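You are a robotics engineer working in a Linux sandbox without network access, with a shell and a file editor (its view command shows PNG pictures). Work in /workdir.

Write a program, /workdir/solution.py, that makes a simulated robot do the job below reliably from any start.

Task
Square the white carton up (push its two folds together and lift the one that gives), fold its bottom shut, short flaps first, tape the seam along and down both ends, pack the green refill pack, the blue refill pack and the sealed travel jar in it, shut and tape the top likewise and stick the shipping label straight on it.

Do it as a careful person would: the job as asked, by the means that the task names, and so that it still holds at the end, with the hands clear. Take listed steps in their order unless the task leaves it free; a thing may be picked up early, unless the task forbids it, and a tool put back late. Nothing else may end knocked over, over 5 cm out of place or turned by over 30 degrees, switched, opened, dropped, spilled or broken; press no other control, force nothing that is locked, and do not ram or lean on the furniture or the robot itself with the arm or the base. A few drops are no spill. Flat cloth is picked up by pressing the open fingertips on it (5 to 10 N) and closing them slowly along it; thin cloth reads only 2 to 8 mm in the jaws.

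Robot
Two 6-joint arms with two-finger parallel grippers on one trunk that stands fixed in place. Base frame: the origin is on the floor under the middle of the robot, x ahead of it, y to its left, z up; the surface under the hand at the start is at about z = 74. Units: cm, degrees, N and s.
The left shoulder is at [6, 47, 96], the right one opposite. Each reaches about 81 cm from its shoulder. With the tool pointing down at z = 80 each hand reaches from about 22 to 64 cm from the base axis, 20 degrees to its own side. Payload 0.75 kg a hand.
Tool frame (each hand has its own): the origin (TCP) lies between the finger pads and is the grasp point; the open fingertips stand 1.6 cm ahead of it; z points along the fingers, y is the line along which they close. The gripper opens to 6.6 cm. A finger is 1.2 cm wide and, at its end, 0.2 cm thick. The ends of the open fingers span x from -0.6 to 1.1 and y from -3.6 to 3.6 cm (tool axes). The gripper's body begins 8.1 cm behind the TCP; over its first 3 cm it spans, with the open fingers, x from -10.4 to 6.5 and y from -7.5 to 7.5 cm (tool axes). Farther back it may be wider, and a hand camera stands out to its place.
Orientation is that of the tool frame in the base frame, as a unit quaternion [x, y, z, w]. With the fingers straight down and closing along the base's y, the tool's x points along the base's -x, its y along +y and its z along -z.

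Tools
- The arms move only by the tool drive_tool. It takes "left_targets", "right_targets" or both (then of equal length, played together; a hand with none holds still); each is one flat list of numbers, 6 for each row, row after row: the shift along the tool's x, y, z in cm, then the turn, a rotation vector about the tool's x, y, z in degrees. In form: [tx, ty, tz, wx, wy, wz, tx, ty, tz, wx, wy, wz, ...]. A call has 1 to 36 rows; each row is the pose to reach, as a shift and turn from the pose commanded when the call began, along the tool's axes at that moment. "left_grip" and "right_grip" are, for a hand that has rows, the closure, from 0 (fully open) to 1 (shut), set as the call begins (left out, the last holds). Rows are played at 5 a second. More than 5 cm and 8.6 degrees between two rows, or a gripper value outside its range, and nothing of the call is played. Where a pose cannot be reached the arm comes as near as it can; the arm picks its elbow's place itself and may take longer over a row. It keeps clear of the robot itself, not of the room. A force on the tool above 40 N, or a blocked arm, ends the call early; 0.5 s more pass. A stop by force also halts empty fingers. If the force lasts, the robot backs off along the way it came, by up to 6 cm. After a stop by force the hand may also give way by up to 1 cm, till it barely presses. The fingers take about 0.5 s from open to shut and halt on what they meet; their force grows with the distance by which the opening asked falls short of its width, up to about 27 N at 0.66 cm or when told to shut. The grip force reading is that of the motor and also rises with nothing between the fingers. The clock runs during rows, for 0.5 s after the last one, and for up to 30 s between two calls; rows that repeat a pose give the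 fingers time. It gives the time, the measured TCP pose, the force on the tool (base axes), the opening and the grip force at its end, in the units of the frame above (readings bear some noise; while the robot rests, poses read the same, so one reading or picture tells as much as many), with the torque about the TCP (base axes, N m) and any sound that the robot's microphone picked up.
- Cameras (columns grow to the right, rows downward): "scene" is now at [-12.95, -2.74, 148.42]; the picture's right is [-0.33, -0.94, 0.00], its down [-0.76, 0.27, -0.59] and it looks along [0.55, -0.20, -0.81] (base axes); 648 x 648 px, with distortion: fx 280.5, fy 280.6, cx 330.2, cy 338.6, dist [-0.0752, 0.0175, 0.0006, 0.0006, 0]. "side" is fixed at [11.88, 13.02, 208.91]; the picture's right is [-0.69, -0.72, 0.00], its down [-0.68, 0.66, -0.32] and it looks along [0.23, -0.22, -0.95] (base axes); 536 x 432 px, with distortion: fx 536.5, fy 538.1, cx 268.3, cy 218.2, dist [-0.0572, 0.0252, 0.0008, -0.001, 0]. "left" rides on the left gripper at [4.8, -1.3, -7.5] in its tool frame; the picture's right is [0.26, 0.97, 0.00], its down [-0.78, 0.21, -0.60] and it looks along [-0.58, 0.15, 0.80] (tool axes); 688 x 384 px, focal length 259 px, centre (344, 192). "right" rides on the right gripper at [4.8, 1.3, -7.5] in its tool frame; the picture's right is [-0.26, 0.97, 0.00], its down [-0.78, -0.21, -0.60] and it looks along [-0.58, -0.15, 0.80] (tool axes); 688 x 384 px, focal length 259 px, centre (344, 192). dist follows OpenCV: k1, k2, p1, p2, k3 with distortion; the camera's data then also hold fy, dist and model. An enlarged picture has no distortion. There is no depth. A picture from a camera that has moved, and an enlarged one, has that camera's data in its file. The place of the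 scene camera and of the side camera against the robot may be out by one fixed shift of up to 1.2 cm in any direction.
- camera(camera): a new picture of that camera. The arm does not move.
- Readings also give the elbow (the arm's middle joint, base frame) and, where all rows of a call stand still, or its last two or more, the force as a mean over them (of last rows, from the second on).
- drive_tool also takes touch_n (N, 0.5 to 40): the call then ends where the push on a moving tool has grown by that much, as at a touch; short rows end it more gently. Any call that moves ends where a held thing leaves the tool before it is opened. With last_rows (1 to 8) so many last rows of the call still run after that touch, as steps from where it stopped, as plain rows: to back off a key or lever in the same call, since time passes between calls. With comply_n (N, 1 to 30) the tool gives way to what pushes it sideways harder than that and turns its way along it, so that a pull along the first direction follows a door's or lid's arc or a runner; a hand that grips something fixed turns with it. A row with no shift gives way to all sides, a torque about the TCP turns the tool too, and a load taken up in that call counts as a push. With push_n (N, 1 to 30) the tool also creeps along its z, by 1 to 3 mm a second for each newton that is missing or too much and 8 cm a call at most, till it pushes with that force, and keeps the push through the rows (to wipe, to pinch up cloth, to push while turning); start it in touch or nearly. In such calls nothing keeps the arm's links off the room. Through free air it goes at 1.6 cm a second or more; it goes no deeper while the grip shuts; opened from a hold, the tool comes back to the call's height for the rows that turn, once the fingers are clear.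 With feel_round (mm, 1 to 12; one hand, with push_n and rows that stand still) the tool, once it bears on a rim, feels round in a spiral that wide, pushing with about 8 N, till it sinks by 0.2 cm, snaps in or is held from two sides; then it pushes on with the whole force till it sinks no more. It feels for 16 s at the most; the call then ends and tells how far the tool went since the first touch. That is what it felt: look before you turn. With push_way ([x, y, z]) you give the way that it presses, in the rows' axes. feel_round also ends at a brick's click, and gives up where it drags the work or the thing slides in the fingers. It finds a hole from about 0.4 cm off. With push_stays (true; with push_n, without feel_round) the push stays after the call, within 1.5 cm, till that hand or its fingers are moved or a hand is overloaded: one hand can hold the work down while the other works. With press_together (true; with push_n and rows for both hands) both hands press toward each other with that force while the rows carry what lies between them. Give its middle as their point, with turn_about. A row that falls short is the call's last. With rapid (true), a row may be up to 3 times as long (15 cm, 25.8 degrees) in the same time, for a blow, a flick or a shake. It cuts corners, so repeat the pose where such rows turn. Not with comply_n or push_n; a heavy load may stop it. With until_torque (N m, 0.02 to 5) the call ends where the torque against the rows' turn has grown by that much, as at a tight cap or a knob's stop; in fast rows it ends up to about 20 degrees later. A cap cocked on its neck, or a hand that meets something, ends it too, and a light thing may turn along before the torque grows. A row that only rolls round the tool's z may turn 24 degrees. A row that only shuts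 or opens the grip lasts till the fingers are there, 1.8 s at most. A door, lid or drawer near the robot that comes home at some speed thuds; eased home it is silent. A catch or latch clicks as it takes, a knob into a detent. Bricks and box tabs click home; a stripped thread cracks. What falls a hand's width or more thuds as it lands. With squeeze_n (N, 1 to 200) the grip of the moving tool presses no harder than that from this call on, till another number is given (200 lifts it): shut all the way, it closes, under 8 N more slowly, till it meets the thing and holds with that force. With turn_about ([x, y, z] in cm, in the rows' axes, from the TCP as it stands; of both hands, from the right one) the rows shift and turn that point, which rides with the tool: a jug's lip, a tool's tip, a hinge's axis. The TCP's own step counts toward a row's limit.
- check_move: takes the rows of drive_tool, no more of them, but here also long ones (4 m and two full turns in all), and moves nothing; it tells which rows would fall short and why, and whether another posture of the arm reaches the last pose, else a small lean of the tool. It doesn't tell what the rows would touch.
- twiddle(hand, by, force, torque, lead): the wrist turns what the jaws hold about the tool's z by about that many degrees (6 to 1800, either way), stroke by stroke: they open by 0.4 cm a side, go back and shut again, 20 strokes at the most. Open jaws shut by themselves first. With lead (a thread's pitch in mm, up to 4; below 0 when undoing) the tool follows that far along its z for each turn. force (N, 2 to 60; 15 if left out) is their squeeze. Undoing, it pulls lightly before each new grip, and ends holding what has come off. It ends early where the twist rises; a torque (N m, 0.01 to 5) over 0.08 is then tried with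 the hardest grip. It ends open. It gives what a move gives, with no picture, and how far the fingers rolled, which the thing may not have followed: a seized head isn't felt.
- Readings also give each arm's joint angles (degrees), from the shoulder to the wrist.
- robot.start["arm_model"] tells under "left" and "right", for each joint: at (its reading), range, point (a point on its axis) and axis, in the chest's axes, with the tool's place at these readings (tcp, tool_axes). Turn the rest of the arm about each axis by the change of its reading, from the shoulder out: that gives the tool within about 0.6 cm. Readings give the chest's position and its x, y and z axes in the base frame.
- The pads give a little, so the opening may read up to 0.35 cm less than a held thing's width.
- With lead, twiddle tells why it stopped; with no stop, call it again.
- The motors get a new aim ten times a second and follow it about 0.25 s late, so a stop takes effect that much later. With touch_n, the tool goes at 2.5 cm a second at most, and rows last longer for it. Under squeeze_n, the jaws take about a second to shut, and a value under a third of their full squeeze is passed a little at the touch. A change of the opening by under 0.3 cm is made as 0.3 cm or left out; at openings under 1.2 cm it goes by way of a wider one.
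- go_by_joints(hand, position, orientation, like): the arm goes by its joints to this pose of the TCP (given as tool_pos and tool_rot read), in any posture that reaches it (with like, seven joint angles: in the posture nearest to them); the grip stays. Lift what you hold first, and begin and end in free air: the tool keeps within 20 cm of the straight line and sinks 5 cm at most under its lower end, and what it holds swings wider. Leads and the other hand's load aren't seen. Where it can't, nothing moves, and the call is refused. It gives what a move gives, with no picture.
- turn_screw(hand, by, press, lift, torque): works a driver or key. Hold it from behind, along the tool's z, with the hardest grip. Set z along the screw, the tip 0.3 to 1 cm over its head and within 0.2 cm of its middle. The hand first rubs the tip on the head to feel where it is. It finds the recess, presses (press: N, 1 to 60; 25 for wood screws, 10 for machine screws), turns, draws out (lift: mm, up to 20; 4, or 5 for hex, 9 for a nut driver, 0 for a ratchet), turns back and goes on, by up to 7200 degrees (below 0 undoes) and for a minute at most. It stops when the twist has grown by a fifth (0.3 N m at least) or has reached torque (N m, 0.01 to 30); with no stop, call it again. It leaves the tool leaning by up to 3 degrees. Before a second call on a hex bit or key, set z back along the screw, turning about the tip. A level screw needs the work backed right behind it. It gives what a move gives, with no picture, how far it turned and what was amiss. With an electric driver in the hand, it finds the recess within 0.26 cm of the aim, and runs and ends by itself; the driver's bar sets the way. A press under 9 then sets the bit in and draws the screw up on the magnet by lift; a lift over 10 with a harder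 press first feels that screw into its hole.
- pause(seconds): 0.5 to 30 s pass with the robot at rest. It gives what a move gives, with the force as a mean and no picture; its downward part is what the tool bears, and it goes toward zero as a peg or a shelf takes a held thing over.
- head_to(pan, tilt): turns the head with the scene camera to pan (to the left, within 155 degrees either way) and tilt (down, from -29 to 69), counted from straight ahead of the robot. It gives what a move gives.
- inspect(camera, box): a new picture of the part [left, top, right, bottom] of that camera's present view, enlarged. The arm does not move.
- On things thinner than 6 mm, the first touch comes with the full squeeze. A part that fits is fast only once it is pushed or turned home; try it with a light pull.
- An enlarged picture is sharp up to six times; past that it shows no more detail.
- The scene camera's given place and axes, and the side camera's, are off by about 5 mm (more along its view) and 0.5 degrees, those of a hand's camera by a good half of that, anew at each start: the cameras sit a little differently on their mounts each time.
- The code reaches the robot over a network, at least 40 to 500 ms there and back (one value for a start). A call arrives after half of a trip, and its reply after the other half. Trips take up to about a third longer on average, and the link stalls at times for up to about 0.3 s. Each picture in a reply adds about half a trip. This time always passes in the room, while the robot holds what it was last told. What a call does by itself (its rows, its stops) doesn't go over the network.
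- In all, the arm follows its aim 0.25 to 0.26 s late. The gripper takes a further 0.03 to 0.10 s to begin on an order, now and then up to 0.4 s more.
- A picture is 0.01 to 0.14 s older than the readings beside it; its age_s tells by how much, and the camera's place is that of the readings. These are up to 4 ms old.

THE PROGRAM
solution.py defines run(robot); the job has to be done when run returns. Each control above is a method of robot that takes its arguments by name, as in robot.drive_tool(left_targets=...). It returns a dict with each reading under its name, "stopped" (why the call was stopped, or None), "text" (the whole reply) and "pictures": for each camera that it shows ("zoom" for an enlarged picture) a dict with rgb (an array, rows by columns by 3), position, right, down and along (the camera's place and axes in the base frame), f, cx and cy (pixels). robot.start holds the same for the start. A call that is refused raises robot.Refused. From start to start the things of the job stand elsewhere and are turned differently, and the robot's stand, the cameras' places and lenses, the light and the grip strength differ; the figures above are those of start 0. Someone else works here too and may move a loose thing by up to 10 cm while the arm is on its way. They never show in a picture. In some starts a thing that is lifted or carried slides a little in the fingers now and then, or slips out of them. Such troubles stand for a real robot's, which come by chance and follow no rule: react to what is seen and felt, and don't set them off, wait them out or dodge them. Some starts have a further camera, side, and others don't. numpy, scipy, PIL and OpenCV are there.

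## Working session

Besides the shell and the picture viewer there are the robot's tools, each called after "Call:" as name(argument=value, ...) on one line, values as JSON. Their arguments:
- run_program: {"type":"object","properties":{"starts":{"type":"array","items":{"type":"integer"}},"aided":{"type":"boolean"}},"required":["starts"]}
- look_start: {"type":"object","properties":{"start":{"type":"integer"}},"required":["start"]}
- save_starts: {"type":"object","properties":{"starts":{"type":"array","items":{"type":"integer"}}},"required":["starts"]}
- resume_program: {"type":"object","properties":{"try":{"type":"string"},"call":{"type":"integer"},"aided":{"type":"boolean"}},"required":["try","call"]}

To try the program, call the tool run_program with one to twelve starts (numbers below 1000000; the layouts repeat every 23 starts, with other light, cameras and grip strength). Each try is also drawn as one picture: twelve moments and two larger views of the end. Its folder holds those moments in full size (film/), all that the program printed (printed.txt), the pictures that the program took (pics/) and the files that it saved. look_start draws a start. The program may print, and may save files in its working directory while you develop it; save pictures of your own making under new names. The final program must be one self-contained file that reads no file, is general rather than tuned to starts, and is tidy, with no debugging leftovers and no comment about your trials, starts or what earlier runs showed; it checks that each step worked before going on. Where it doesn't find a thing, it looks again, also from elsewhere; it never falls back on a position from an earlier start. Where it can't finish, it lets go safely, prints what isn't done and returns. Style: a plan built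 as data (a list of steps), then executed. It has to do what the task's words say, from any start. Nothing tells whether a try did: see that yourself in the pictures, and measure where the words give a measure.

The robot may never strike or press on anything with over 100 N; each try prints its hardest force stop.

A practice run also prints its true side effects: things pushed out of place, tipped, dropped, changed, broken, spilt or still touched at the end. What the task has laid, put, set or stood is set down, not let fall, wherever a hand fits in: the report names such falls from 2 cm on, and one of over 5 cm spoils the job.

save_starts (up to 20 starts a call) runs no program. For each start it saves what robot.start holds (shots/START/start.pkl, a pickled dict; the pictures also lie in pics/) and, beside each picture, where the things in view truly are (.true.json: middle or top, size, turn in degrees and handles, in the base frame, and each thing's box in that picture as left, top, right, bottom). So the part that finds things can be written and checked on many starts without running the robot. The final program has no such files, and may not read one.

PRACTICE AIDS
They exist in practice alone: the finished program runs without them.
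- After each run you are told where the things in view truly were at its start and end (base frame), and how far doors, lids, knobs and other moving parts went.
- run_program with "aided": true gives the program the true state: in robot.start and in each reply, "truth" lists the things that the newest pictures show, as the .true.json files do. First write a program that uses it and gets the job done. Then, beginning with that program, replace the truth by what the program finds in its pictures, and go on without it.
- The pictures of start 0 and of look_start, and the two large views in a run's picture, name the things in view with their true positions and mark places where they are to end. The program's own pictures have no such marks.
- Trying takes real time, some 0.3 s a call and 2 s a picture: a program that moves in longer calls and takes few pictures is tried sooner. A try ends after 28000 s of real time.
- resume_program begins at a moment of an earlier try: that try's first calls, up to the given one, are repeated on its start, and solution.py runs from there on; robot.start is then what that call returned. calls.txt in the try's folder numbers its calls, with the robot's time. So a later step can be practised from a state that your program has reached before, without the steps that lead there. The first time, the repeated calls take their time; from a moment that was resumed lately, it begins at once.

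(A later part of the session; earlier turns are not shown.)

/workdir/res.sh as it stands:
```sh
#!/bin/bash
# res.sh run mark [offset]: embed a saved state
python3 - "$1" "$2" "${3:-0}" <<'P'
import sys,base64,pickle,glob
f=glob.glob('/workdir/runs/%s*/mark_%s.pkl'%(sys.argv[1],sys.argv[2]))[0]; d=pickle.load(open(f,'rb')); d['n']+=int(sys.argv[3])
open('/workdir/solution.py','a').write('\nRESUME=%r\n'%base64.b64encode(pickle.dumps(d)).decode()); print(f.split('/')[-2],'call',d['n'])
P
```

```bash
cd /workdir; ls; wc src/*.py; cat dev/aid.py; cat dv.sh; cat dev/s1.py
```

```text
__pycache__
dev
dry.sh
dv.sh
last.sh
mk.sh
mont.py
pics
res.sh
runs
shots
solution.py
src
start0
tmp
   127    457   3307 src/a_geo.py
   320   2021  15881 src/b_arm.py
   180    968   8645 src/c_eye.py
   154    978   7713 src/d_fit.py
   119   1009   6988 src/d_model.py
   282   1680  14422 src/e_sight.py
   144   1158   6872 src/e_ways.py
   911   5215  46220 src/f_job.py
  2237  13486 110048 total
import pickle,base64,time,json,io,zlib
from PIL import Image
np.set_printoptions(precision=1,suppress=True,linewidth=170)
tell=print
def print(*a):
    if not globals().get('QUIET'): tell(*a)
    with open('log.txt','a') as f: tell(*a,file=f)
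class Count:
    def __init__(s,r,n=0): s._r=r; s.n=n; s.start=r.start; s.Refused=r.Refused; s.T={}; s.time=r.start['time']; s.note(r.start)
    def note(s,r):
        s.time=r.get('time',s.time); s.fresh=r.get('truth') or []; s.seen=s.time if s.fresh and r.get('pictures') else None
        for t in s.fresh: s.T[t['name'].replace('white carton ','')]=dict(t,time=s.time)
    def __getattr__(s,k):
        f=getattr(s._r,k)
        def g(**kw):
            s.n+=1; r=f(**kw); s.note(r)
            ex=[l for l in r.get('text','').split('\n') if 'heard' in l or 'reach' in l]
            if (r.get('stopped') and 'as was asked' not in r['stopped']) or ex: print('   [%d %s]'%(s.n,k),(r.get('stopped') or '').replace('the force on the tool passed its limit','F').replace('stopped in ','')[:70],[e[:110] for e in ex])
            if 0: print('   push',[(h[0],r[h+'_contact_force']) for h in('left','right') if h+'_targets' in kw],[l[:200] for l in r['text'].split('\n') if 'push' in l])
            return r
        return g
def P(T): return '(%.1f %.1f %.1f y%.0f)'%(*spot(T),heading(T))
def rep(j,tag,*arms):
    for a in arms or j.driver.arms: print('  ',tag,a.name[0],'tip',carry(a.pose,TIP),'err',spot(a.pose)-spot(a.aim),'F',a.force,'w',a.gap,'ease %.1f'%a.ease(a.pose))
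def truth(j):
    r=j.driver.robot; T={}; j.packs={}
    for c in('scene','side')[:1 if globals().get('QUIET') else 2]:
        try:
            if not globals().get('QUIET') or r.seen!=r.time: r.camera(camera=c)
        except Exception: continue
        for t in r.fresh:
            T[t['name'].replace('white carton ','')]=t
            if t['name']=='refill pack': j.packs[tuple(t['centre'])]=t
    return T
def snap(j,name,point=None,half=22):
    if point is None: point=spot(j.top) if hasattr(j,'top') else carry(j.flat,(6,0,5))
    v=j.eye.look(point,half); j.k=getattr(j,'k',0)+1; n='v%03d_%s'%(j.k,name); Image.fromarray(np.asarray(v.picture['rgb'])).save(n+'.png')
    meta=dict(pic={k:x for k,x in v.picture.items() if k!='rgb'},fix=j.eye.fix,truth=j.driver.robot.fresh,arms=[(a.name,a.pose,a.gap,a.load) for a in j.driver.arms],state={k:x for k,x in j.__dict__.items() if k in('flat','top','shear','gun','goods','edge','hold')},blocks=j.driver.blocks)
    pickle.dump(meta,open(n+'.pkl','wb')); return v
def angles(T): return ' '.join('%s=%d'%(''.join(x[0] for x in n.split()),t['now']) for n,t in sorted(T.items()) if 'now' in t)
def tube(T):
    """centre, u along front wall, v toward top flaps, shear"""
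    g=lambda n:np.array(T[n]['centre']) if n in T else None
    w=[n for n in('left wall','right wall','back wall') if n in T]
    th=T[w[0]]['now'] if w[0]!='back wall' else 180-T[w[0]]['now']; v=-unit(T[w[0]]['axis'])
    n=[n for n in T if n.endswith('flap') and n.startswith(('front','back'))][0]
    u=unit(T[n]['axis'])*(1 if n.startswith('front')==('top' in n) else -1); e=u*cos(th)+np.cross(u,v)*sin(th)
    M=[c+d for c,d in((g('white carton'),e*7.5+np.cross(u,v)*.175),(g('back wall'),-e*7.5-np.cross(u,v)*.175)) if c is not None]
    if not M: M=[c+d for c,d in((g('left wall'),u*END),(g('right wall'),-u*END)) if c is not None]
    return np.mean(M,0),u,v,th
def true_gun(j,T):
    t=T['blue tape gun']; H=np.array(t['handles'][0]); d=unit(np.array(t['centre'])-H)
    y0=j.right.pose[:3,1] if len(j.right.load) or t['tilt']>3 else np.cross(Z,d); y0=unit(y0-d*(d@y0)); best=None
    for y1 in(y0,-y0):
      for ph in np.arange(-15,15.1,0.25):
        y=spin(d,ph)[:3,:3]@y1; a=d*cos(10.5)-y*sin(10.5); bb=y*cos(10.5)+d*sin(10.5); n=np.cross(a,bb)
        e=wrap(atan(a[1],a[0])-t['yaw'])**2*(a[0]**2+a[1]**2)+(np.degrees(np.arccos(np.clip(n[2],-1,1)))-t['tilt'])**2+0.003*ph*ph+(50 if bb[1]<0 else 0)
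        if best is None or e<best[0]: best=(e,a,bb,n)
    e,a,bb,n=best; return frame(H+a*23.15-bb*3.8,n,bb)
def tcar(j):
    T=truth(j)
    try:
        M,u,v,th=tube(T); return M,u,v,th,T
    except Exception: return None,None,None,None,T
LOG=[]
_play=Driver.play
def play(d,paths,*a,**k):
    r=_play(d,paths,*a,**k)
    for arm in paths:
        if not arm.adrift: LOG.append((arm.name,arm.sent,arm.read,arm.force,np.array(d.reply[arm.name+'_ft_torque']),len(arm.load)))
    if getattr(d,'loud',0): print('     [%d]'%d.robot.n,*['%s tip %s err %s F %s w %.1f'%(a.name[0],carry(inverse(d.ref())@a.pose,TIP),(spot(a.pose)-spot(a.aim))@d.ref()[:3,:3],a.force@d.ref()[:3,:3],a.gap) for a in paths],'' if r else 'STOP')
    return r
Driver.play=play
def loud(j,on=1): j.driver.loud=on; Driver.ref=lambda d:j.top if hasattr(j,'top') else j.flat
class Aided(Job):
    def see_item_from(j,arm,name):
        old=j.goods[name]; r=Job.see_item_from(j,arm,name); print('   v%d hand'%j.keep('hand'),name,P(old),'->',P(j.goods[name]),'q %.2f'%j.quality); return r
    def features(j,*a,**k):
        f=Job.features(j,*a,**k); j.lastview=f.view; j.lastf=f; return f
    def keep(j,name,T=None):
        v=j.lastview; j.k=getattr(j,'k',0)+1; n='v%03d_%s'%(j.k,name); Image.fromarray(np.asarray(v.picture['rgb'])).save(n+'.png')
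        meta=dict(pic={k:x for k,x in v.picture.items() if k!='rgb'},fix=j.eye.fix,truth=T,arms=[(a.name,a.pose,a.gap,a.load) for a in j.driver.arms],state={k:x for k,x in j.__dict__.items() if isinstance(x,(np.ndarray,float,int,dict))},blocks=j.driver.blocks)
        pickle.dump(meta,open(n+'.pkl','wb')); return j.k
    def see_all(j):
        Job.see_all(j); print('edge %.1f %.1f'%(j.edge,j.side_edge),'gun',P(j.gun),'label',P(j.label),[P(g) for g in j.goods.values()])
    def see_item(j,name,*a):
        old=j.goods[name]; m=Job.see_item(j,name,*a)
        if m and not a: print('   moved',name,P(old),P(j.goods[name]))
        return m
    def see_lying(j,*a):
        try: return Job.see_lying(j,*a)
        finally:
            M,u,v,th,T=tcar(j); k=j.keep('lying',T); s=''
            if M is not None: C=M-u*7.5*cos(th); s='true (%.1f %.1f y%.0f) z %.1f sh %.0f'%(C[0],C[1],atan(u[1],u[0]),M[2],th)
            print('   v%d lying'%k,P(j.flat),'sh %.0f q %.2f'%(j.shear,j.quality),s)
    def see_standing(j,*a,**kw):
        try: return Job.see_standing(j,*a,**kw)
        finally:
            M,u,v,th,T=tcar(j); k=j.keep('top',T); s=''
            if M is not None:
                up=v*np.sign(v[2]); u=u*np.sign(u@j.top[:3,0]); O=M+up*WALL; e='bottom' if v[2]<0 else 'top'
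                s='true (%.1f %.1f y%.0f) z %.1f tilt %.0f sh %.0f '%(O[0],O[1],atan(u[1],u[0]),O[2],np.degrees(np.arccos(min(1,up[2]))),th)+angles({n:t for n,t in T.items() if e in n})
            print('   v%d top'%k,P(j.top),'sh %.0f'%j.shear,j.flaps.round(),'q %.2f'%j.quality,s)
def gunrep(j,T,G=None):
    if 'blue tape gun' not in T: return None,'gun unseen'
    G=true_gun(j,T); h=inverse(G)@j.right.pose; g=inverse(j.top)@G
    return G,'grip %s pitch %.0f off %.1f %.1f | roller %s lean %.0f tilt %.1f yaw %.1f'%(spot(h),atan(h[2,2],h[0,2]),np.degrees(np.arcsin(h[0,1])),np.degrees(np.arcsin(h[2,1])),spot(g),atan(-g[0,0],-g[2,0]),np.degrees(np.arcsin(g[2,2])),np.degrees(np.arcsin(g[0,2])))
def shot(j,name,half=22):
    T=truth(j); G,s=gunrep(j,T); j.lastview=j.eye.look(carry(G,(-4,0,0)) if G is not None else spot(j.top),half); j.truegun=G if G is not None else np.eye(4); print('   v%d'%j.keep(name,T),name,s+boxrep(j,T))
Aided.shot=shot
def _sgf(j,arm):
    old=j.gun; r=Job.see_gun_from(j,arm); k=j.keep('hand'); T=truth(j); print('   v%d hand gun'%k,P(old),'->',P(j.gun),'q %.2f'%j.quality,'true',P(true_gun(j,T)) if 'blue tape gun' in T else ''); return r
Aided.see_gun_from=_sgf
def _shg(j,*a):
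    try: Job.see_held_gun(j,*a)
    finally:
        T=truth(j); G,s=gunrep(j,T); j.truegun=G if G is not None else np.eye(4); g=j.right.pose@j.hold; h=inverse(j.hold)
        print('   v%d held'%j.keep('held',T),'q %.2f'%j.quality,'err',(spot(g)-spot(j.truegun))@j.top[:3,:3],s)
Aided.see_held_gun=_shg
def boxrep(j,T):
    try: M,u,v,th=tube(T)
    except Exception: return ''
    up=v*np.sign(v[2]); u=u*np.sign(u@j.top[:3,0]); O=carry(inverse(j.top),M+up*WALL); e='bottom' if v[2]<0 else 'top'
    return ' || box %s y%.0f t%.0f '%(O,wrap(atan(u[1],u[0])-heading(j.top)),np.degrees(np.arccos(min(1,up[2]))))+angles({n:t for n,t in T.items() if e in n and n[0] in 'fb'})
def say(j,k):
    T=truth(j); print(np.round(k,1) if not isinstance(k,str) else k,'fk',spot(inverse(j.top)@j.right.pose@j.hold),gunrep(j,T)[1][5:].replace(' tilt',' t').replace(' yaw',' y')+boxrep(j,T),j.driver.reply['right_ft_torque'][0])
Aided.say=say
def items(j,T=None):
    T=truth(j); out=[]
    for t in list(j.packs.values())+[T[n] for n in T if 'jar' in n]:
        c=carry(inverse(j.top),t['centre'])
        if abs(c[0])<16 and abs(c[1])<12: out.append('%s y%.0f t%.0f'%(c,wrap(t['yaw']-heading(j.top),180),t.get('tilt',0)))
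    return ' | '.join(sorted(set(out)))+boxrep(j,T)
def _sp(j,name,place):
    r=Job.see_packed(j,name,place); print('   v%d'%j.keep('peek'),name,'q %.2f'%j.quality,r is not None and P(r),'true',items(j)); return r
Aided.see_packed=_sp
def _st(j,*a):
    try: return Job.see_taped(j,*a)
    finally:
        T=truth(j); f=j.lastf; print('   v%d taped'%j.keep('taped',T),P(j.top),'q %.2f'%f.quality(posed(j.top,TAPED_MODEL)),j.tape_end(f,j.top,SEAM_TAPE)[0],boxrep(j,T))
Aided.see_taped=_st
def _ss(j):
    r=Job.see_seam(j); T=truth(j); print('   v%d seam'%j.keep('seam',T),P(j.top),'q %.2f laid %.1f'%(j.quality,r),boxrep(j,T)); return r
Aided.see_seam=_ss
def _sw(j,arm):
    r=Job.see_wall_tape(j,arm); print('   v%d wall'%j.keep('wall'),arm.name,r); return r
Aided.see_wall_tape=_sw
def _sc(j,a):
    r=Job.see_carried(j,a); M,u,v,th,T=tcar(j); print('   v%d carried'%j.keep('carried',T),'q %.2f'%j.quality,spot(inverse(a)@r),turn_of(inverse(a)@r),'true',None if M is None else (carry(inverse(a),M+3*v*np.sign(v[2])),v@a[:3,:3]*57)); return r
Aided.see_carried=_sc
def labrep(j,T):
    t=T.get('shipping label')
    if not t: return 'label unseen'
    try:
        M,u,v,th=tube(T); up=v*np.sign(v[2]); u=u*np.sign(u@j.top[:3,0]); top=frame(M+up*WALL,up,np.cross(up,u))
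    except Exception: top=j.top
    return 'true %s yaw %.1f tilt %s z %s'%(carry(inverse(top),t['centre']),wrap(t['yaw']+90-heading(top),180),t['tilt'],t['foot_top_z'])
def _shl(j,l):
    r=Job.see_held_label(j,l); T=truth(j); print('   v%d held label'%j.keep('label',T),'q %.2f'%j.quality,P(inverse(l)@r),labrep(j,T)); return r
Aided.see_held_label=_shl
def say_label(j,s):
    T=truth(j); print('   v%d stuck'%j.keep('stuck',T),P(inverse(j.top)@s),'q %.2f'%j.lastf.quality(posed(s,STUCK_LABEL_MODEL)),labrep(j,T))
def _pl(j):
    try: Job.press_label(j)
    finally:
        if hasattr(j,'stuck'): say_label(j,j.stuck)
Aided.press_label=_pl
def note_(j,tag):
    M,u,v,th,T=tcar(j); print('    ',tag,M,th,*[(a.name[0],carry(inverse(j.flat)@a.pose,TIP),a.force) for a in j.driver.arms])
Aided.note_=note_
def mark(j,i):
    r=j.driver.robot; keep=j.calibration.sightings,j.eye.whole; j.driver.robot=j.eye.robot=None; j.calibration.sightings=[]
    w=j.eye.whole=View(dict(j.eye.whole.picture,rgb=np.zeros((648,648,3),np.uint8)),j.eye.fix); reply=j.driver.reply; j.driver.reply={k:x for k,x in reply.items() if k not in('pictures','truth')}
    own=lambda o:{k:x for k,x in o.__dict__.items() if k not in('driver','eye','calibration','left','right','arms','whole','robot','sightings','touches','troubles') and not isinstance(x,(View,Arm,Features))}
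    st=dict(n=r.n,i=i,job=own(j),driver=own(j.driver),left=own(j.left),right=own(j.right),eye=own(j.eye),pic={k:x for k,x in w.picture.items() if k!='rgb'})
    pickle.dump(st,open('mark_%s.pkl'%i,'wb')); j.driver.robot=j.eye.robot=r; j.calibration.sightings,j.eye.whole=keep; j.driver.reply=reply
def begin(robot,cls):
    if 'RESUME' not in globals(): return cls(Count(robot)),0
    st=pickle.loads(base64.b64decode(RESUME)); r=Count(robot,st['n']); j=cls.__new__(cls); j.__dict__.update(st['job'])
    d=j.driver=Driver.__new__(Driver); d.__dict__.update(st['driver']); d.robot=r; d.left,d.right=d.arms=j.left,j.right=Arm('left'),Arm('right'); j.left.__dict__.update(st['left']); j.right.__dict__.update(st['right'])
    e=j.eye=Eye.__new__(Eye); e.__dict__.update(st['eye']); e.robot=r; e.whole=View(dict(st['pic'],rgb=np.zeros((648,648,3),np.uint8)),e.fix); j.calibration=Calibration(d,e)
    d.blocks={n:b if isinstance(b,list) else [b] for n,b in d.blocks.items()}
    if 'gun' in d.blocks: j.set_gun(j.gun)
    j.troubles=Trouble,robot.Refused; j.__dict__.setdefault('stands',hasattr(j,'top'))
    if 'sag' not in st['left']: j.left.sag=j.right.sag=vec(0,.55,.35,0,0,0)
    return j,st['i']
def run_plan(j,i0):
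    import traceback
    plan=[]; n=0; skip=[i0]
    def wrapped(i,name):
        def act(j,*args):
            if i<skip[0]: return
            skip[0]=0; t0=time.process_time(); loud(j,name in globals().get('LOUD',()))
            try: getattr(j,name)(*args)
            except Exception as e:
                m=('TROUBLE',i+1,name,args,repr(e)[:150],[(f.name,f.lineno) for f in traceback.extract_tb(e.__traceback__)[1:]][-3:],'call',j.driver.robot.n); print(*m)
                if globals().get('QUIET'): tell(*m)
                rep(j,'at'); snap(j,'trouble',point=None if hasattr(j,'flat') else vec(40,0,74),half=35); raise
            mark(j,i+1); print('#%d %s done: call %d t=%.0f cpu %.0f margin %.1f rss %d'%(i+1,name,j.driver.robot.n,j.driver.robot.time,time.process_time()-t0,getattr(j,'margin',0),__import__('resource').getrusage(0).ru_maxrss//1024))
        return act
    for title,actions in PLAN:
        new=[(wrapped(n+k,a[0].__name__),*a[1:]) for k,a in enumerate(actions) if n+k<globals().get('UPTO',99)]; n+=len(actions)
        if new: plan.append((title,new))
    execute(j,plan); tell('end',j.driver.robot.n,open('log.txt').read().split('\n')[-2][:100])
def _wd(j,arm):
    try: Job.withdraw(j,arm); print('   withdrawn',arm.name)
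    except Exception as e:
        import traceback; print('   WITHDRAW',arm.name,repr(e)[:100],[(f.name,f.lineno) for f in traceback.extract_tb(e.__traceback__)[1:]][-3:]); raise
Aided.withdraw=_wd
def run(robot):
    j,i0=begin(robot,Aided); loud(j,0)
    if 'STEPS' not in globals(): return run_plan(j,globals().get('FROM',i0))
    for i,(name,*args) in list(enumerate(STEPS))[i0:]:
        t0=time.process_time(); loud(j,name in globals().get('LOUD',()))
        try: (getattr(j,name) if hasattr(j,name) else lambda *a:globals()[name](j,*a))(*args)
        except Exception as e:
            import traceback; m=('TROUBLE',i,name,args,repr(e),[(f.name,f.lineno) for f in traceback.extract_tb(e.__traceback__)[1:]][-4:],'call',j.driver.robot.n); print(*m)
            if globals().get('QUIET'): tell(*m)
            rep(j,'at'); snap(j,'trouble',point=None if hasattr(j,'flat') else vec(40,0,74),half=35); return
        mark(j,i+1); print('#%d %s done: call %d t=%.0f cpu %.0f margin %.1f rss %d'%(i+1,name,j.driver.robot.n,j.driver.robot.time,time.process_time()-t0,getattr(j,'margin',0),__import__('resource').getrusage(0).ru_maxrss//1024))
#!/bin/bash
# dv.sh steps.py [run mark]
cat src/[a-f]*.py dev/aid.py "$1" > solution.py; python3 -m py_compile solution.py || exit
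[ -n "$2" ] && ./res.sh $2 $3
exit 0
LOUD=()
QUIET=1
```

```bash
cd /workdir; sed -n 1,420p src/f_job.py
```

```text
# ---------------------------------------------------------------- the job

class Job(Sight):
    """The steps of the job. `flat` is the frame of the lying carton, in the middle of the wall that it
    lies on; `top` is that of the standing one, in the middle of its upper end. In both, x runs along the
    long walls to the robot's right, y away from the robot and z up."""

    def __init__(self, robot):
        super().__init__(robot)
        self.left, self.right = self.driver.arms
        self.troubles = Trouble, robot.Refused

    # ---- choosing places

    def clearance(self, poses, balls, skip=()):
        """The gap between a thing made of balls, at each pose, and the other things."""
        balls = placed(np.asarray(poses), balls)
        return np.min([box_gap(box, balls).min(-1) for box in [PLATFORM, *self.driver.boxes(skip)]], 0)

    def footing(self, poses, points):
        """How far inside the table's front edge these points of a thing stay."""
        return carry(np.asarray(poses), points)[..., 0].min(-1) - self.edge

    def station(self, places, merit, moves, wish, now=None):
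        """The place at which the arms have room for all moves, [(arm, ways)], as near as can be to a wish.

        merit(places) is the room that the carton itself has. If the place `now` is nearly as good, it is kept.
        """
        def rated(places, floor):
            rating = merit(places)
            for arm, ways in moves:
                keep = rating > min(rating.max() - 6, floor)
                places, rating = places[keep], rating[keep]
                rating = np.minimum(rating, self.driver.merit(arm, places[:, None, None] @ np.asarray(ways), ['carton']).max(1))
            return places, np.minimum(rating, 2.5)

        places, rating = rated(places, -1)
        away = norm(spot(places) - spot(wish)) + 0.2 * norm(turn_of(inverse(wish) @ places))
        best = np.argmax(rating - 0.04 * away)
        self.margin = rating[best]
        if now is not None and (rated(now[None], -1)[1][0] > min(rating[best] - 0.8, 1.2)
                                or strides(now, places[best], 1.6, 5) < 1):
            return now
        return places[best]

    def grid(self, z, ys, yaws):
        return np.array([level(x, y, z, yaw) for x, y, yaw in product(self.edge + np.arange(4, 21, 1.5), ys, yaws)])

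    def clear_away(self, arm, up=6):
        """Lift a hand off what it touches, and park it."""
        self.driver.nudge(arm, up * Z)
        self.driver.park(arm)

    def press(self, arm, force, toward=0 * Z):
        """Press down, and go on doing so while the other hand works; `toward` is in the carton's axes."""
        self.driver.nudge(arm, self.top[:3, :3] @ toward, step=0.3, rest=8, push_stays=True, **arm.pushing(-Z, force))

    # ---- getting to know the place

    def survey(self):
        driver, calibration = self.driver, self.calibration
        driver.blocks = {'unseen': [(shift(45, -15, 78), vec(40, 70, 6.5)), (shift(78, -20, 87), vec(20, 40, 14))]}
        for arm in driver.arms:
            driver.park(arm, OPEN)
        backdrop = self.eye.look(vec(50, -12, TABLE), 55)
        for arm in driver.arms:
            lags = []
            for pose in calibration.poses(arm, backdrop, 8):
                driver.travel(arm, pose)
                calibration.sight(arm)
                lags.append(arm.joints(arm.read) - arm.joints(arm.sent))
            arm.sag[1:3] = np.mean(lags, 0)[1:3]
            driver.park(arm)
        calibration.solve()
        if len(calibration.sightings) < 16 or np.median(norm(calibration.misses(calibration.errors))) > 0.2:
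            raise Trouble('the fingertips were not seen well enough')
        self.see_all()
        for arm in driver.arms:
            ways = [[tool((x, y, TABLE + z), -Z, Y) for z in (5, -1)]
                    for x in self.edge + np.arange(6, 25, 2) for y in np.arange(-30 + 35 * (arm is self.left), 40, 3)]
            above, below = driver.choose(arm, ways, gap=0)
            driver.travel(arm, above, 0)
            driver.line(arm, shift(-3 * Z) @ above)
            if not driver.line(arm, shift(-1.5 * Z) @ below, step=0.3, touch_n=8):
                if abs(carry(arm.pose, TIP)[2] - TABLE) < 1:
                    calibration.touches.append((arm, arm.read))
            self.clear_away(arm)
        calibration.solve()
        self.see_all()

    # ---- the goods

    def take(self, arm, name, grasp):
        """Pick one of the goods up; tells whether it is in the hand."""
        driver = self.driver
        driver.travel(arm, shift(8 * Z) @ self.goods[name] @ grasp, OPEN)
        if not self.see_item_from(arm, name):
            return False
        pose = self.goods[name] @ grasp
        driver.line(arm, [shift(5 * Z) @ pose, shift(2.2 * Z) @ pose], step=1.5)
        driver.settle(arm, shift(2.2 * Z) @ pose)
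        driver.nudge(arm, -2.4 * Z, step=1)
        if abs(driver.grip(arm, 0) - 2 * GOODS[name][1] + 0.15) < 0.5:
            self.hold = inverse(arm.pose) @ self.goods[name]
            if driver.nudge(arm, 4 * Z, step=1):
                del driver.blocks[name]
                arm.thing, arm.load = name, placed(self.hold, box_balls(GOODS[name]))
                return True
        driver.line(arm, shift(4 * Z) @ arm.aim, OPEN, step=1)
        return False

    def set_down(self, arm, place):
        """Stand the held one of the goods on the table."""
        driver, goal = self.driver, place @ inverse(self.hold)
        driver.travel(arm, shift(3 * Z) @ goal, upright=True, step=3)
        driver.line(arm, shift(-0.7 * Z) @ goal, step=0.6)
        driver.grip(arm, OPEN)
        self.set_item(arm.thing, place)
        arm.unload()
        driver.nudge(arm, 9 * Z)

    def move_item(self, arm, name, spots):
        """Set one of the goods down on the first of these spots that suits the arm."""
        driver, start = self.driver, self.goods[name]
        grasps = holds(name)
        merit = driver.merit(arm, np.stack(np.broadcast_arrays(start @ grasps, spots[:, None] @ grasps), 2), [name])
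        merit = np.minimum(merit, self.clearance(spots, box_balls(GOODS[name]), [name])[:, None] - 0.6)
        for k, g in zip(*np.unravel_index(np.argsort(-np.minimum(merit, 2.4).round(), None, 'stable'), merit.shape)):
            if merit[k, g] < 0:
                return False
            if arm.passes(shift(6 * Z) @ start @ grasps[g], shift(6 * Z) @ spots[k] @ grasps[g]):
                break
        if self.take(arm, name, grasps[g]):
            self.set_down(arm, spots[k])
            if self.see_item_from(arm, name):
                return True
        driver.park(arm)
        self.see_item(name)
        return True

    def spots(self, name, xs, ys, yaws):
        return np.array([level(x, y, TABLE + GOODS[name][2], yaw) for y, x, yaw in product(ys, xs, yaws)])

    def aside(self, name, pose):
        """Whether one of the goods leaves room for the carton and the left hand; the tall jar has to stand far back."""
        x, y, _ = carry(pose, corners(GOODS[name])).min(0)
        return y > (10 if x > self.edge + 27 else 22) and (name != 'jar' or x > self.edge + 20)

    def stow(self, name):
        """Stand one of the goods at the left."""
        spots = self.spots(name, np.arange(60, self.edge + 5, -1.5), np.arange(min(self.side_edge - 6, 38), 12, -2), (0, 180))
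        spots = spots[[self.aside(name, place) for place in spots]]
        handy = self.driver.merit(self.left, (spots[:, None] @ packing_holds(name))[:, :, None], [name]).max(1) > 1
        return self.move_item(self.left, name, np.concatenate([spots[handy], spots[~handy]]))

    def clear_goods(self):
        """Get the goods out of the way of the carton and the left hand."""
        for _ in range(9):
            waiting = [name for name, pose in self.goods.items() if not self.aside(name, pose)]
            waiting.sort(key=lambda name: -self.goods[name][1, 3])
            if not waiting:
                return self.driver.park(self.left)
            if not any(self.stow(name) for name in waiting):
                self.driver.park(self.left)
                xs = np.arange(45, self.edge + 7.5, -2.5)
                self.move_item(self.right, waiting[0], self.spots(waiting[0], xs, (8, 5, 2, -1), range(0, 360, 45)))
                self.driver.park(self.right)
        raise Trouble('the goods could not be moved out of the way')

    # ---- squaring the carton up

    def squaring_place(self):
        def merit(places):
            return np.minimum(self.clearance(places, tube_balls((2, 45, 90, 115, 135)), ['carton']),
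                              self.footing(places, [(-END, -2, 0), (28, -2, 0)]))

        return self.station(self.grid(TABLE, np.arange(-30, -3), [heading(self.flat)]), merit, [
            (self.left, STOP), (self.right, [[at_fold(27.5, 0.8), at_fold(13, 15)]]),
            (self.right, either([astride_fold(a) for a in (30, 90, 135)])), (self.right, either([DRAG])),
            (self.right, LIPS[:, None] @ [shift(0, 0, z) for z in (-6, 0)])], self.flat, self.flat)

    def drag_flat(self):
        """Draw the flat carton to where both hands reach its folds."""
        driver, arm = self.driver, self.right
        for _ in range(5):
            self.see_lying()
            start, goal = self.flat, self.squaring_place()
            if goal is start:
                return
            if self.left.pose[2, 3] < TABLE + 10:
                self.clear_away(self.left)
            vias = between(start, goal, 0.5), shift((spot(goal) - spot(start)) * X) @ start
            ways = [[between(a, b, s) for a, b in ((start, via), (via, goal)) for s in np.linspace(0, 1, 5)] for via in vias]
            way = np.array(max(ways, key=lambda way: min(2, self.clearance(way[2:], tube_balls([2]), ['carton']).min())))
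            way = driver.choose(arm, either(way @ DRAG), ['carton'])
            driver.travel(arm, shift(5 * Z) @ way[0], OPEN)
            if not self.see_lying():
                driver.line(arm, way[0], step=0.8)
                driver.line(arm, way, step=1, push_n=7)
                driver.settle(arm, way[-1], 0.5, X + Y, push_n=7)
                driver.nudge(arm, 8 * Z)
                self.flat = goal
        raise Trouble('the flat carton could not be drawn into reach')

    def feel_table(self, arm, pose):
        """Touch the table at this pose; tells by how much the hand stands higher than it should there."""
        self.driver.line(arm, shift(1.2 * Z) @ pose, step=1.5)
        self.driver.line(arm, shift(-1.4 * Z) @ pose, step=0.3, touch_n=7)
        return np.clip(arm.pose[2, 3] - pose[2, 3], -0.5, 0.5)

    def open_folds(self, height):
        """Push the two folds together and lift the right one, which the fingertips meet at this height."""
        driver, left, right = self.driver, self.left, self.right
        stop, back = driver.choose(left, self.flat @ STOP, ['carton'], 0)
        driver.travel(left, back, 0)
        driver.travel(right, self.flat @ at_fold(28, 4), 0)
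        if self.see_lying((6, 6, 15)):
            return
        stop = shift(0, 0, self.feel_table(left, stop)) @ stop
        driver.nudge(left, 2.6 * self.flat[:3, 0], step=0.6)
        flat = self.flat @ shift(0, 0, self.feel_table(right, self.flat @ at_fold(27.5, 0.6)))
        driver.settle(right, flat @ at_fold(27.2, height), 0.1, Z)
        flat = shift(spot(right.lag) * Z) @ flat
        way = flat @ [at_fold(x, z) for x, z in ((27, height), (23.5, height), (22.5, 4.5), (22, 6), (21, 10))]
        driver.line(right, way[1:], step=0.5)
        if norm(carry(right.pose, TIP) - carry(left.pose, TIP)) < 36.6:
            arc = flat @ [at_fold(9.3 + 15 * cos(a), 15 * sin(a)) for a in (40, 55, 70, 82)]
            driver.line(right, arc, step=0.8, touch_n=22)
            driver.line(right, [*arc[-2::-1], flat @ at_fold(26, 8), flat @ at_fold(30, 9)], step=1.5)
            self.shear = 25
        else:
            driver.line(right, [way[2], flat @ at_fold(25, 2), flat @ at_fold(28.5, 2)], step=0.8)
        self.see_lying((4, 4, 10), 24)

    def bend_over(self):
        """Push the walls on as far as they go, pressing down on them to keep the carton from sliding."""
        driver, left, right = self.driver, self.left, self.right
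        flat, first = self.flat, self.shear
        keys = flat @ [astride_fold(a) for a in (first, 90, 135)]
        roll = inverse(keys[0]) @ driver.choose(right, either(keys), ['carton'])[0]

        def arc(angles, above):
            return flat @ shift(-1.2, 0, above) @ [astride_fold(a) for a in angles] @ roll

        driver.travel(right, flat @ shift(2.5, 0, 4.5) @ astride_fold(first) @ roll, OPEN)
        driver.line(right, flat @ shift(1.5, 0, 0.3) @ astride_fold(first) @ roll, step=1)
        driver.line(right, arc(np.linspace(first, max(first, 100), 7), 0.3), step=0.8)
        driver.line(right, right.aim, rest=6, push_stays=True, **right.pushing(-Z, 10))
        if carry(left.pose, TIP)[2] < TABLE + 3:
            driver.line(left, shift(3 * Z - 5 * flat[:3, 0]) @ left.aim)
            driver.park(left)
        way = arc(np.linspace(max(first, 100), 135, 5), 0)
        driver.line(right, shift(spot(right.aim) - spot(way[0])) @ way[1:], step=0.6, rest=8, **right.pushing(-Z, 10))
        driver.line(right, [*arc((125, 110, 95), 1.5), *arc([85], 7)], step=1)
        self.shear = 85
        self.see_lying((6, 6, 25), 50)

    def square_up(self):
        """Open the flat carton, and bend its walls so far past the square that they spring back to it."""
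        for height in (0.8, 0.95, 0.65, 0.8, 1.05, 0.7, 0.8, 0.9):
            if self.shear < 15:
                self.drag_flat()
                self.open_folds(height)
            if self.shear >= 15:
                self.bend_over()
            if self.shear > 76:
                return
        raise Trouble('the carton does not stay square')

    def stand_up(self):
        """Take the upper bottom flap and stand the carton on its top flaps."""
        driver, arm = self.driver, self.right
        self.see_lying()
        middle = self.flat @ shift(SIDE * cos(self.shear), 0, SIDE + CARD / 2)
        lips, hanging = (shift(SIDE * cos(self.shear), 0, -SIDE - CARD / 2) @ way[:, None] for way in (LIPS, HANGING_LIPS))
        upright = shift(-WALL * Z) @ spin(X, -90)
        handy = np.argsort(-np.minimum(driver.merit(arm, middle @ lips, ['carton']), 1), kind='stable')[:6]
        goal = self.closing_place(ON_FLAPS, [(arm, [shift(z * Z) @ upright for z in (0, 7)] @ hanging[handy])])
        end = goal @ upright
        keys = [middle, shift(12 * Z) @ middle, shift(10 * Z) @ between(middle, end, 0.5)]
        before, *way = driver.choose(arm, np.hstack([middle @ lips @ shift(0, 0, -6), keys @ lips, shift(6 * Z) @ end @ hanging]), ['carton'])
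        driver.travel(arm, before, 5.5)
        if self.see_lying():
            raise Trouble('the carton has moved')
        driver.line(arm, way[0], step=1.5)
        driver.grip(arm, 0)
        del driver.blocks['carton']
        driver.line(arm, way[1:], step=1.5, turn=5, rest=3)
        self.flaps, self.shear = np.zeros(4), 85
        self.set_standing(goal)
        driver.nudge(arm, -6 * Z, step=0.7)
        driver.grip(arm, 4.5)
        driver.line(arm, arm.aim @ shift(0, 0, -7))
        self.see_standing()
        if self.quality < 0.4:
            self.tell_stance()
        if not self.stands:
            raise Trouble('the carton does not stand')

    # ---- folding an end shut

    def standing_room(self, places):
        footing = self.footing(places, corners((END, SIDE, 0)))
        return np.minimum(self.clearance(places, box_balls((END, SIDE, 13.6), (0, 0, -6)), ['carton']) - 1,
                          1 + np.maximum(footing, 0.35 * footing))

    def standing_place(self, z, moves, y, now=None):
        places = self.grid(z, np.arange(-22, 7, 1.5), range(-120, -59, 5))
        return self.station(places, self.standing_room, moves, level(self.edge + 11, y, z, -90), now)

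    def closing_place(self, z, moves=(), now=None):
        taping = [[gun_at(*key) @ gun_hold(PITCH) for key in TAPING]]
        return self.standing_place(z, [
            (self.left, SEAM[:, [0, -1]]), (self.right, taping),
            (self.left, NEAR_FLAP[:, [0, -1]]),
            (self.left, short_flap(-1)[:, [0, -1]]), (self.right, short_flap(1)[:, [0, -1]]),
            (self.right, far_flap(self.spread)[:, [0, -1]]), (self.left, LEFT_STOP[:, [0, -1]]), *moves], -13, now)

    def fold_short_flaps(self):
        """Fold each against the other hand and pinch it to its wall; so held, the carton is set right."""
        driver, left, right = self.driver, self.left, self.right
        goal = self.closing_place(self.top[2, 3])
        for _ in range(5):
            ways = {}
            for arm, flare in zip(driver.arms, FLAP * np.maximum(-sin(self.flaps), 0)):
                own = short_flap(-arm.side, flare)
                ways[arm] = driver.choose(arm, np.hstack([self.top @ own, goal @ own[:, [-1, -2, 0]]]), ['carton'])
                driver.travel(arm, ways[arm][0], OPEN)
            if self.see_standing(give=(12, 12, 0, 0)):
                continue
            driver.line(left, [ways[left][1], self.top @ shift(1.7, 0, -4) @ inverse(self.top) @ ways[left][1]], step=1.2)
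            for arm in right, left:
                driver.line(arm, ways[arm][1:7], step=0.9)
                driver.line(arm, ways[arm][7], 0.3, step=0.9, rest=5)
            driver.lines({arm: shift(0.8 * Z) @ way[7:9] for arm, way in ways.items()}, step=1, turn=3)
            driver.lines({arm: arm.lag @ way[8] for arm, way in ways.items()}, step=1, rest=3)
            driver.lines({arm: [way[9], shift(13 * Z) @ way[9]] for arm, way in ways.items()},
                         dict.fromkeys(ways, OPEN), step=1.5)
            self.flaps[:2], self.shear, self.top = 100, 90, goal
            self.see_standing((8, 8, 25), (105, 105, 15, 0))
            if self.flaps[:2].min() > 89:
                return
        raise Trouble('the short flaps do not stay shut')

    def fold_long_flaps(self):
        """Fold each against the other hand; the right one holds the far flap down."""
        driver, left, right = self.driver, self.left, self.right
        far = driver.choose(right, self.top @ far_flap(self.spread), ['carton'])
        driver.travel(left, self.top @ NEAR_FLAP[0, 0], 0)
        driver.travel(right, far[0], OPEN)
        stop = self.top @ NEAR_STOP[[0] * (len(far) - 6) + [0, 1, 2, 3, 4]]
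        driver.lines({left: stop, right: far[1:]}, step=0.9)
        self.press(right, 12, -0.6 * Y)
        driver.line(left, self.top @ NEAR_FLAP[0, 0])
        self.flaps[3] = 88
        self.see_standing((4, 4, 15), (0, 0, 20, 60))
        for _ in range(3):
            near = self.top @ NEAR_FLAP[0]
            driver.line(left, near[:2])
            driver.line(left, near[2:], step=0.4)
            driver.line(left, [near[3], self.top @ SEAM[0, 0]], step=1.5)
            self.flaps[2] = 35
            self.see_standing((4, 4, 15), (0, 0, 40, 0))
            if self.flaps[2] > 25:
                return
            driver.line(left, [shift(6 * Z) @ near[2], shift(5 * Z) @ near[0]])
        raise Trouble('the near flap does not fold')

    def shut_long_flaps(self):
        """Fold them unless tape holds them already; then the left hand lies across the seam and holds both."""
        driver, left, right = self.driver, self.left, self.right
        for _ in range(3):
            goal = self.closing_place(self.top[2, 3], now=self.top)
            if goal is self.top:
                break
            self.slide_carton(goal, lambda: self.see_standing(give=(0, 0, 0, 0)))
        if self.flaps[2:].min() < 80:
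            self.fold_long_flaps()
        else:
            driver.travel(left, self.top @ SEAM[0, 0], 0)
        seam = self.top @ SEAM[0]
        driver.line(left, seam[0])
        driver.settle(left, seam[0], 0.3)
        driver.line(left, left.lag @ seam[1:], step=0.8)
        self.press(left, 16)
        driver.nudge(right, 10 * Z + 3 * self.top[:3, 0])
        self.flaps[2] = 88
        self.set_standing(self.top)
        driver.park(right)
        self.see_standing((3, 3, 10), (0, 0, 0, 0))
        _, across, height = carry(inverse(self.top) @ left.pose, TIP)
        if across < 0.7 or abs(height - 0.5) > 1:
            raise Trouble('the long flaps are not shut')

    # ---- taping

    def grip_gun(self):
        driver, arm = self.driver, self.right
        for _ in range(5):
            self.see_gun()
            grips = np.array([gun_hold(tilt - 90) for tilt in (10, 25, 0, 35)])
            grip = inverse(self.gun) @ driver.choose(arm, np.array([shift(z * Z) @ self.gun @ grips for z in (0, 9)]).swapaxes(0, 1), ['gun'])[0]
            driver.travel(arm, shift(9 * Z) @ self.gun @ grip, 5)
            if self.see_gun_from(arm):
                driver.line(arm, [shift(z * Z) @ self.gun @ grip for z in (6, 3.5)], step=1.5)
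                driver.settle(arm, shift(3.5 * Z) @ self.gun @ grip)
                driver.nudge(arm, -2.6 * Z, step=1)
                if abs(driver.grip(arm, 0) - 2.2) < 0.5:
                    return
                driver.line(arm, shift(7 * Z) @ arm.aim, 5)
            driver.park(arm)
        raise Trouble('the tape gun could not be gripped')

    def airing_place(self):
        """Where the gun can hang, nose down, while the hand swings about its handle."""
        places = np.array([level(x, y, z, yaw) @ spin(Y, 90) @ shift(-GUN_GRIP)
                           for x, y, z, yaw in product(range(30, 55, 4), range(-62, -25, 4), (106, 110, 115), (0, -20, 20))])
        merit = self.driver.merit(self.right, places[:, None] @ [gun_hold(pitch) for pitch in (-5, 20, 45, 68)], ['gun'])
        merit = np.minimum(merit, self.clearance(places, GUN_BALLS, ['gun']) - 5)
        return places[np.argmax(np.minimum(merit, 3) - 0.02 * norm(spot(places) - spot(self.gun)))]
```

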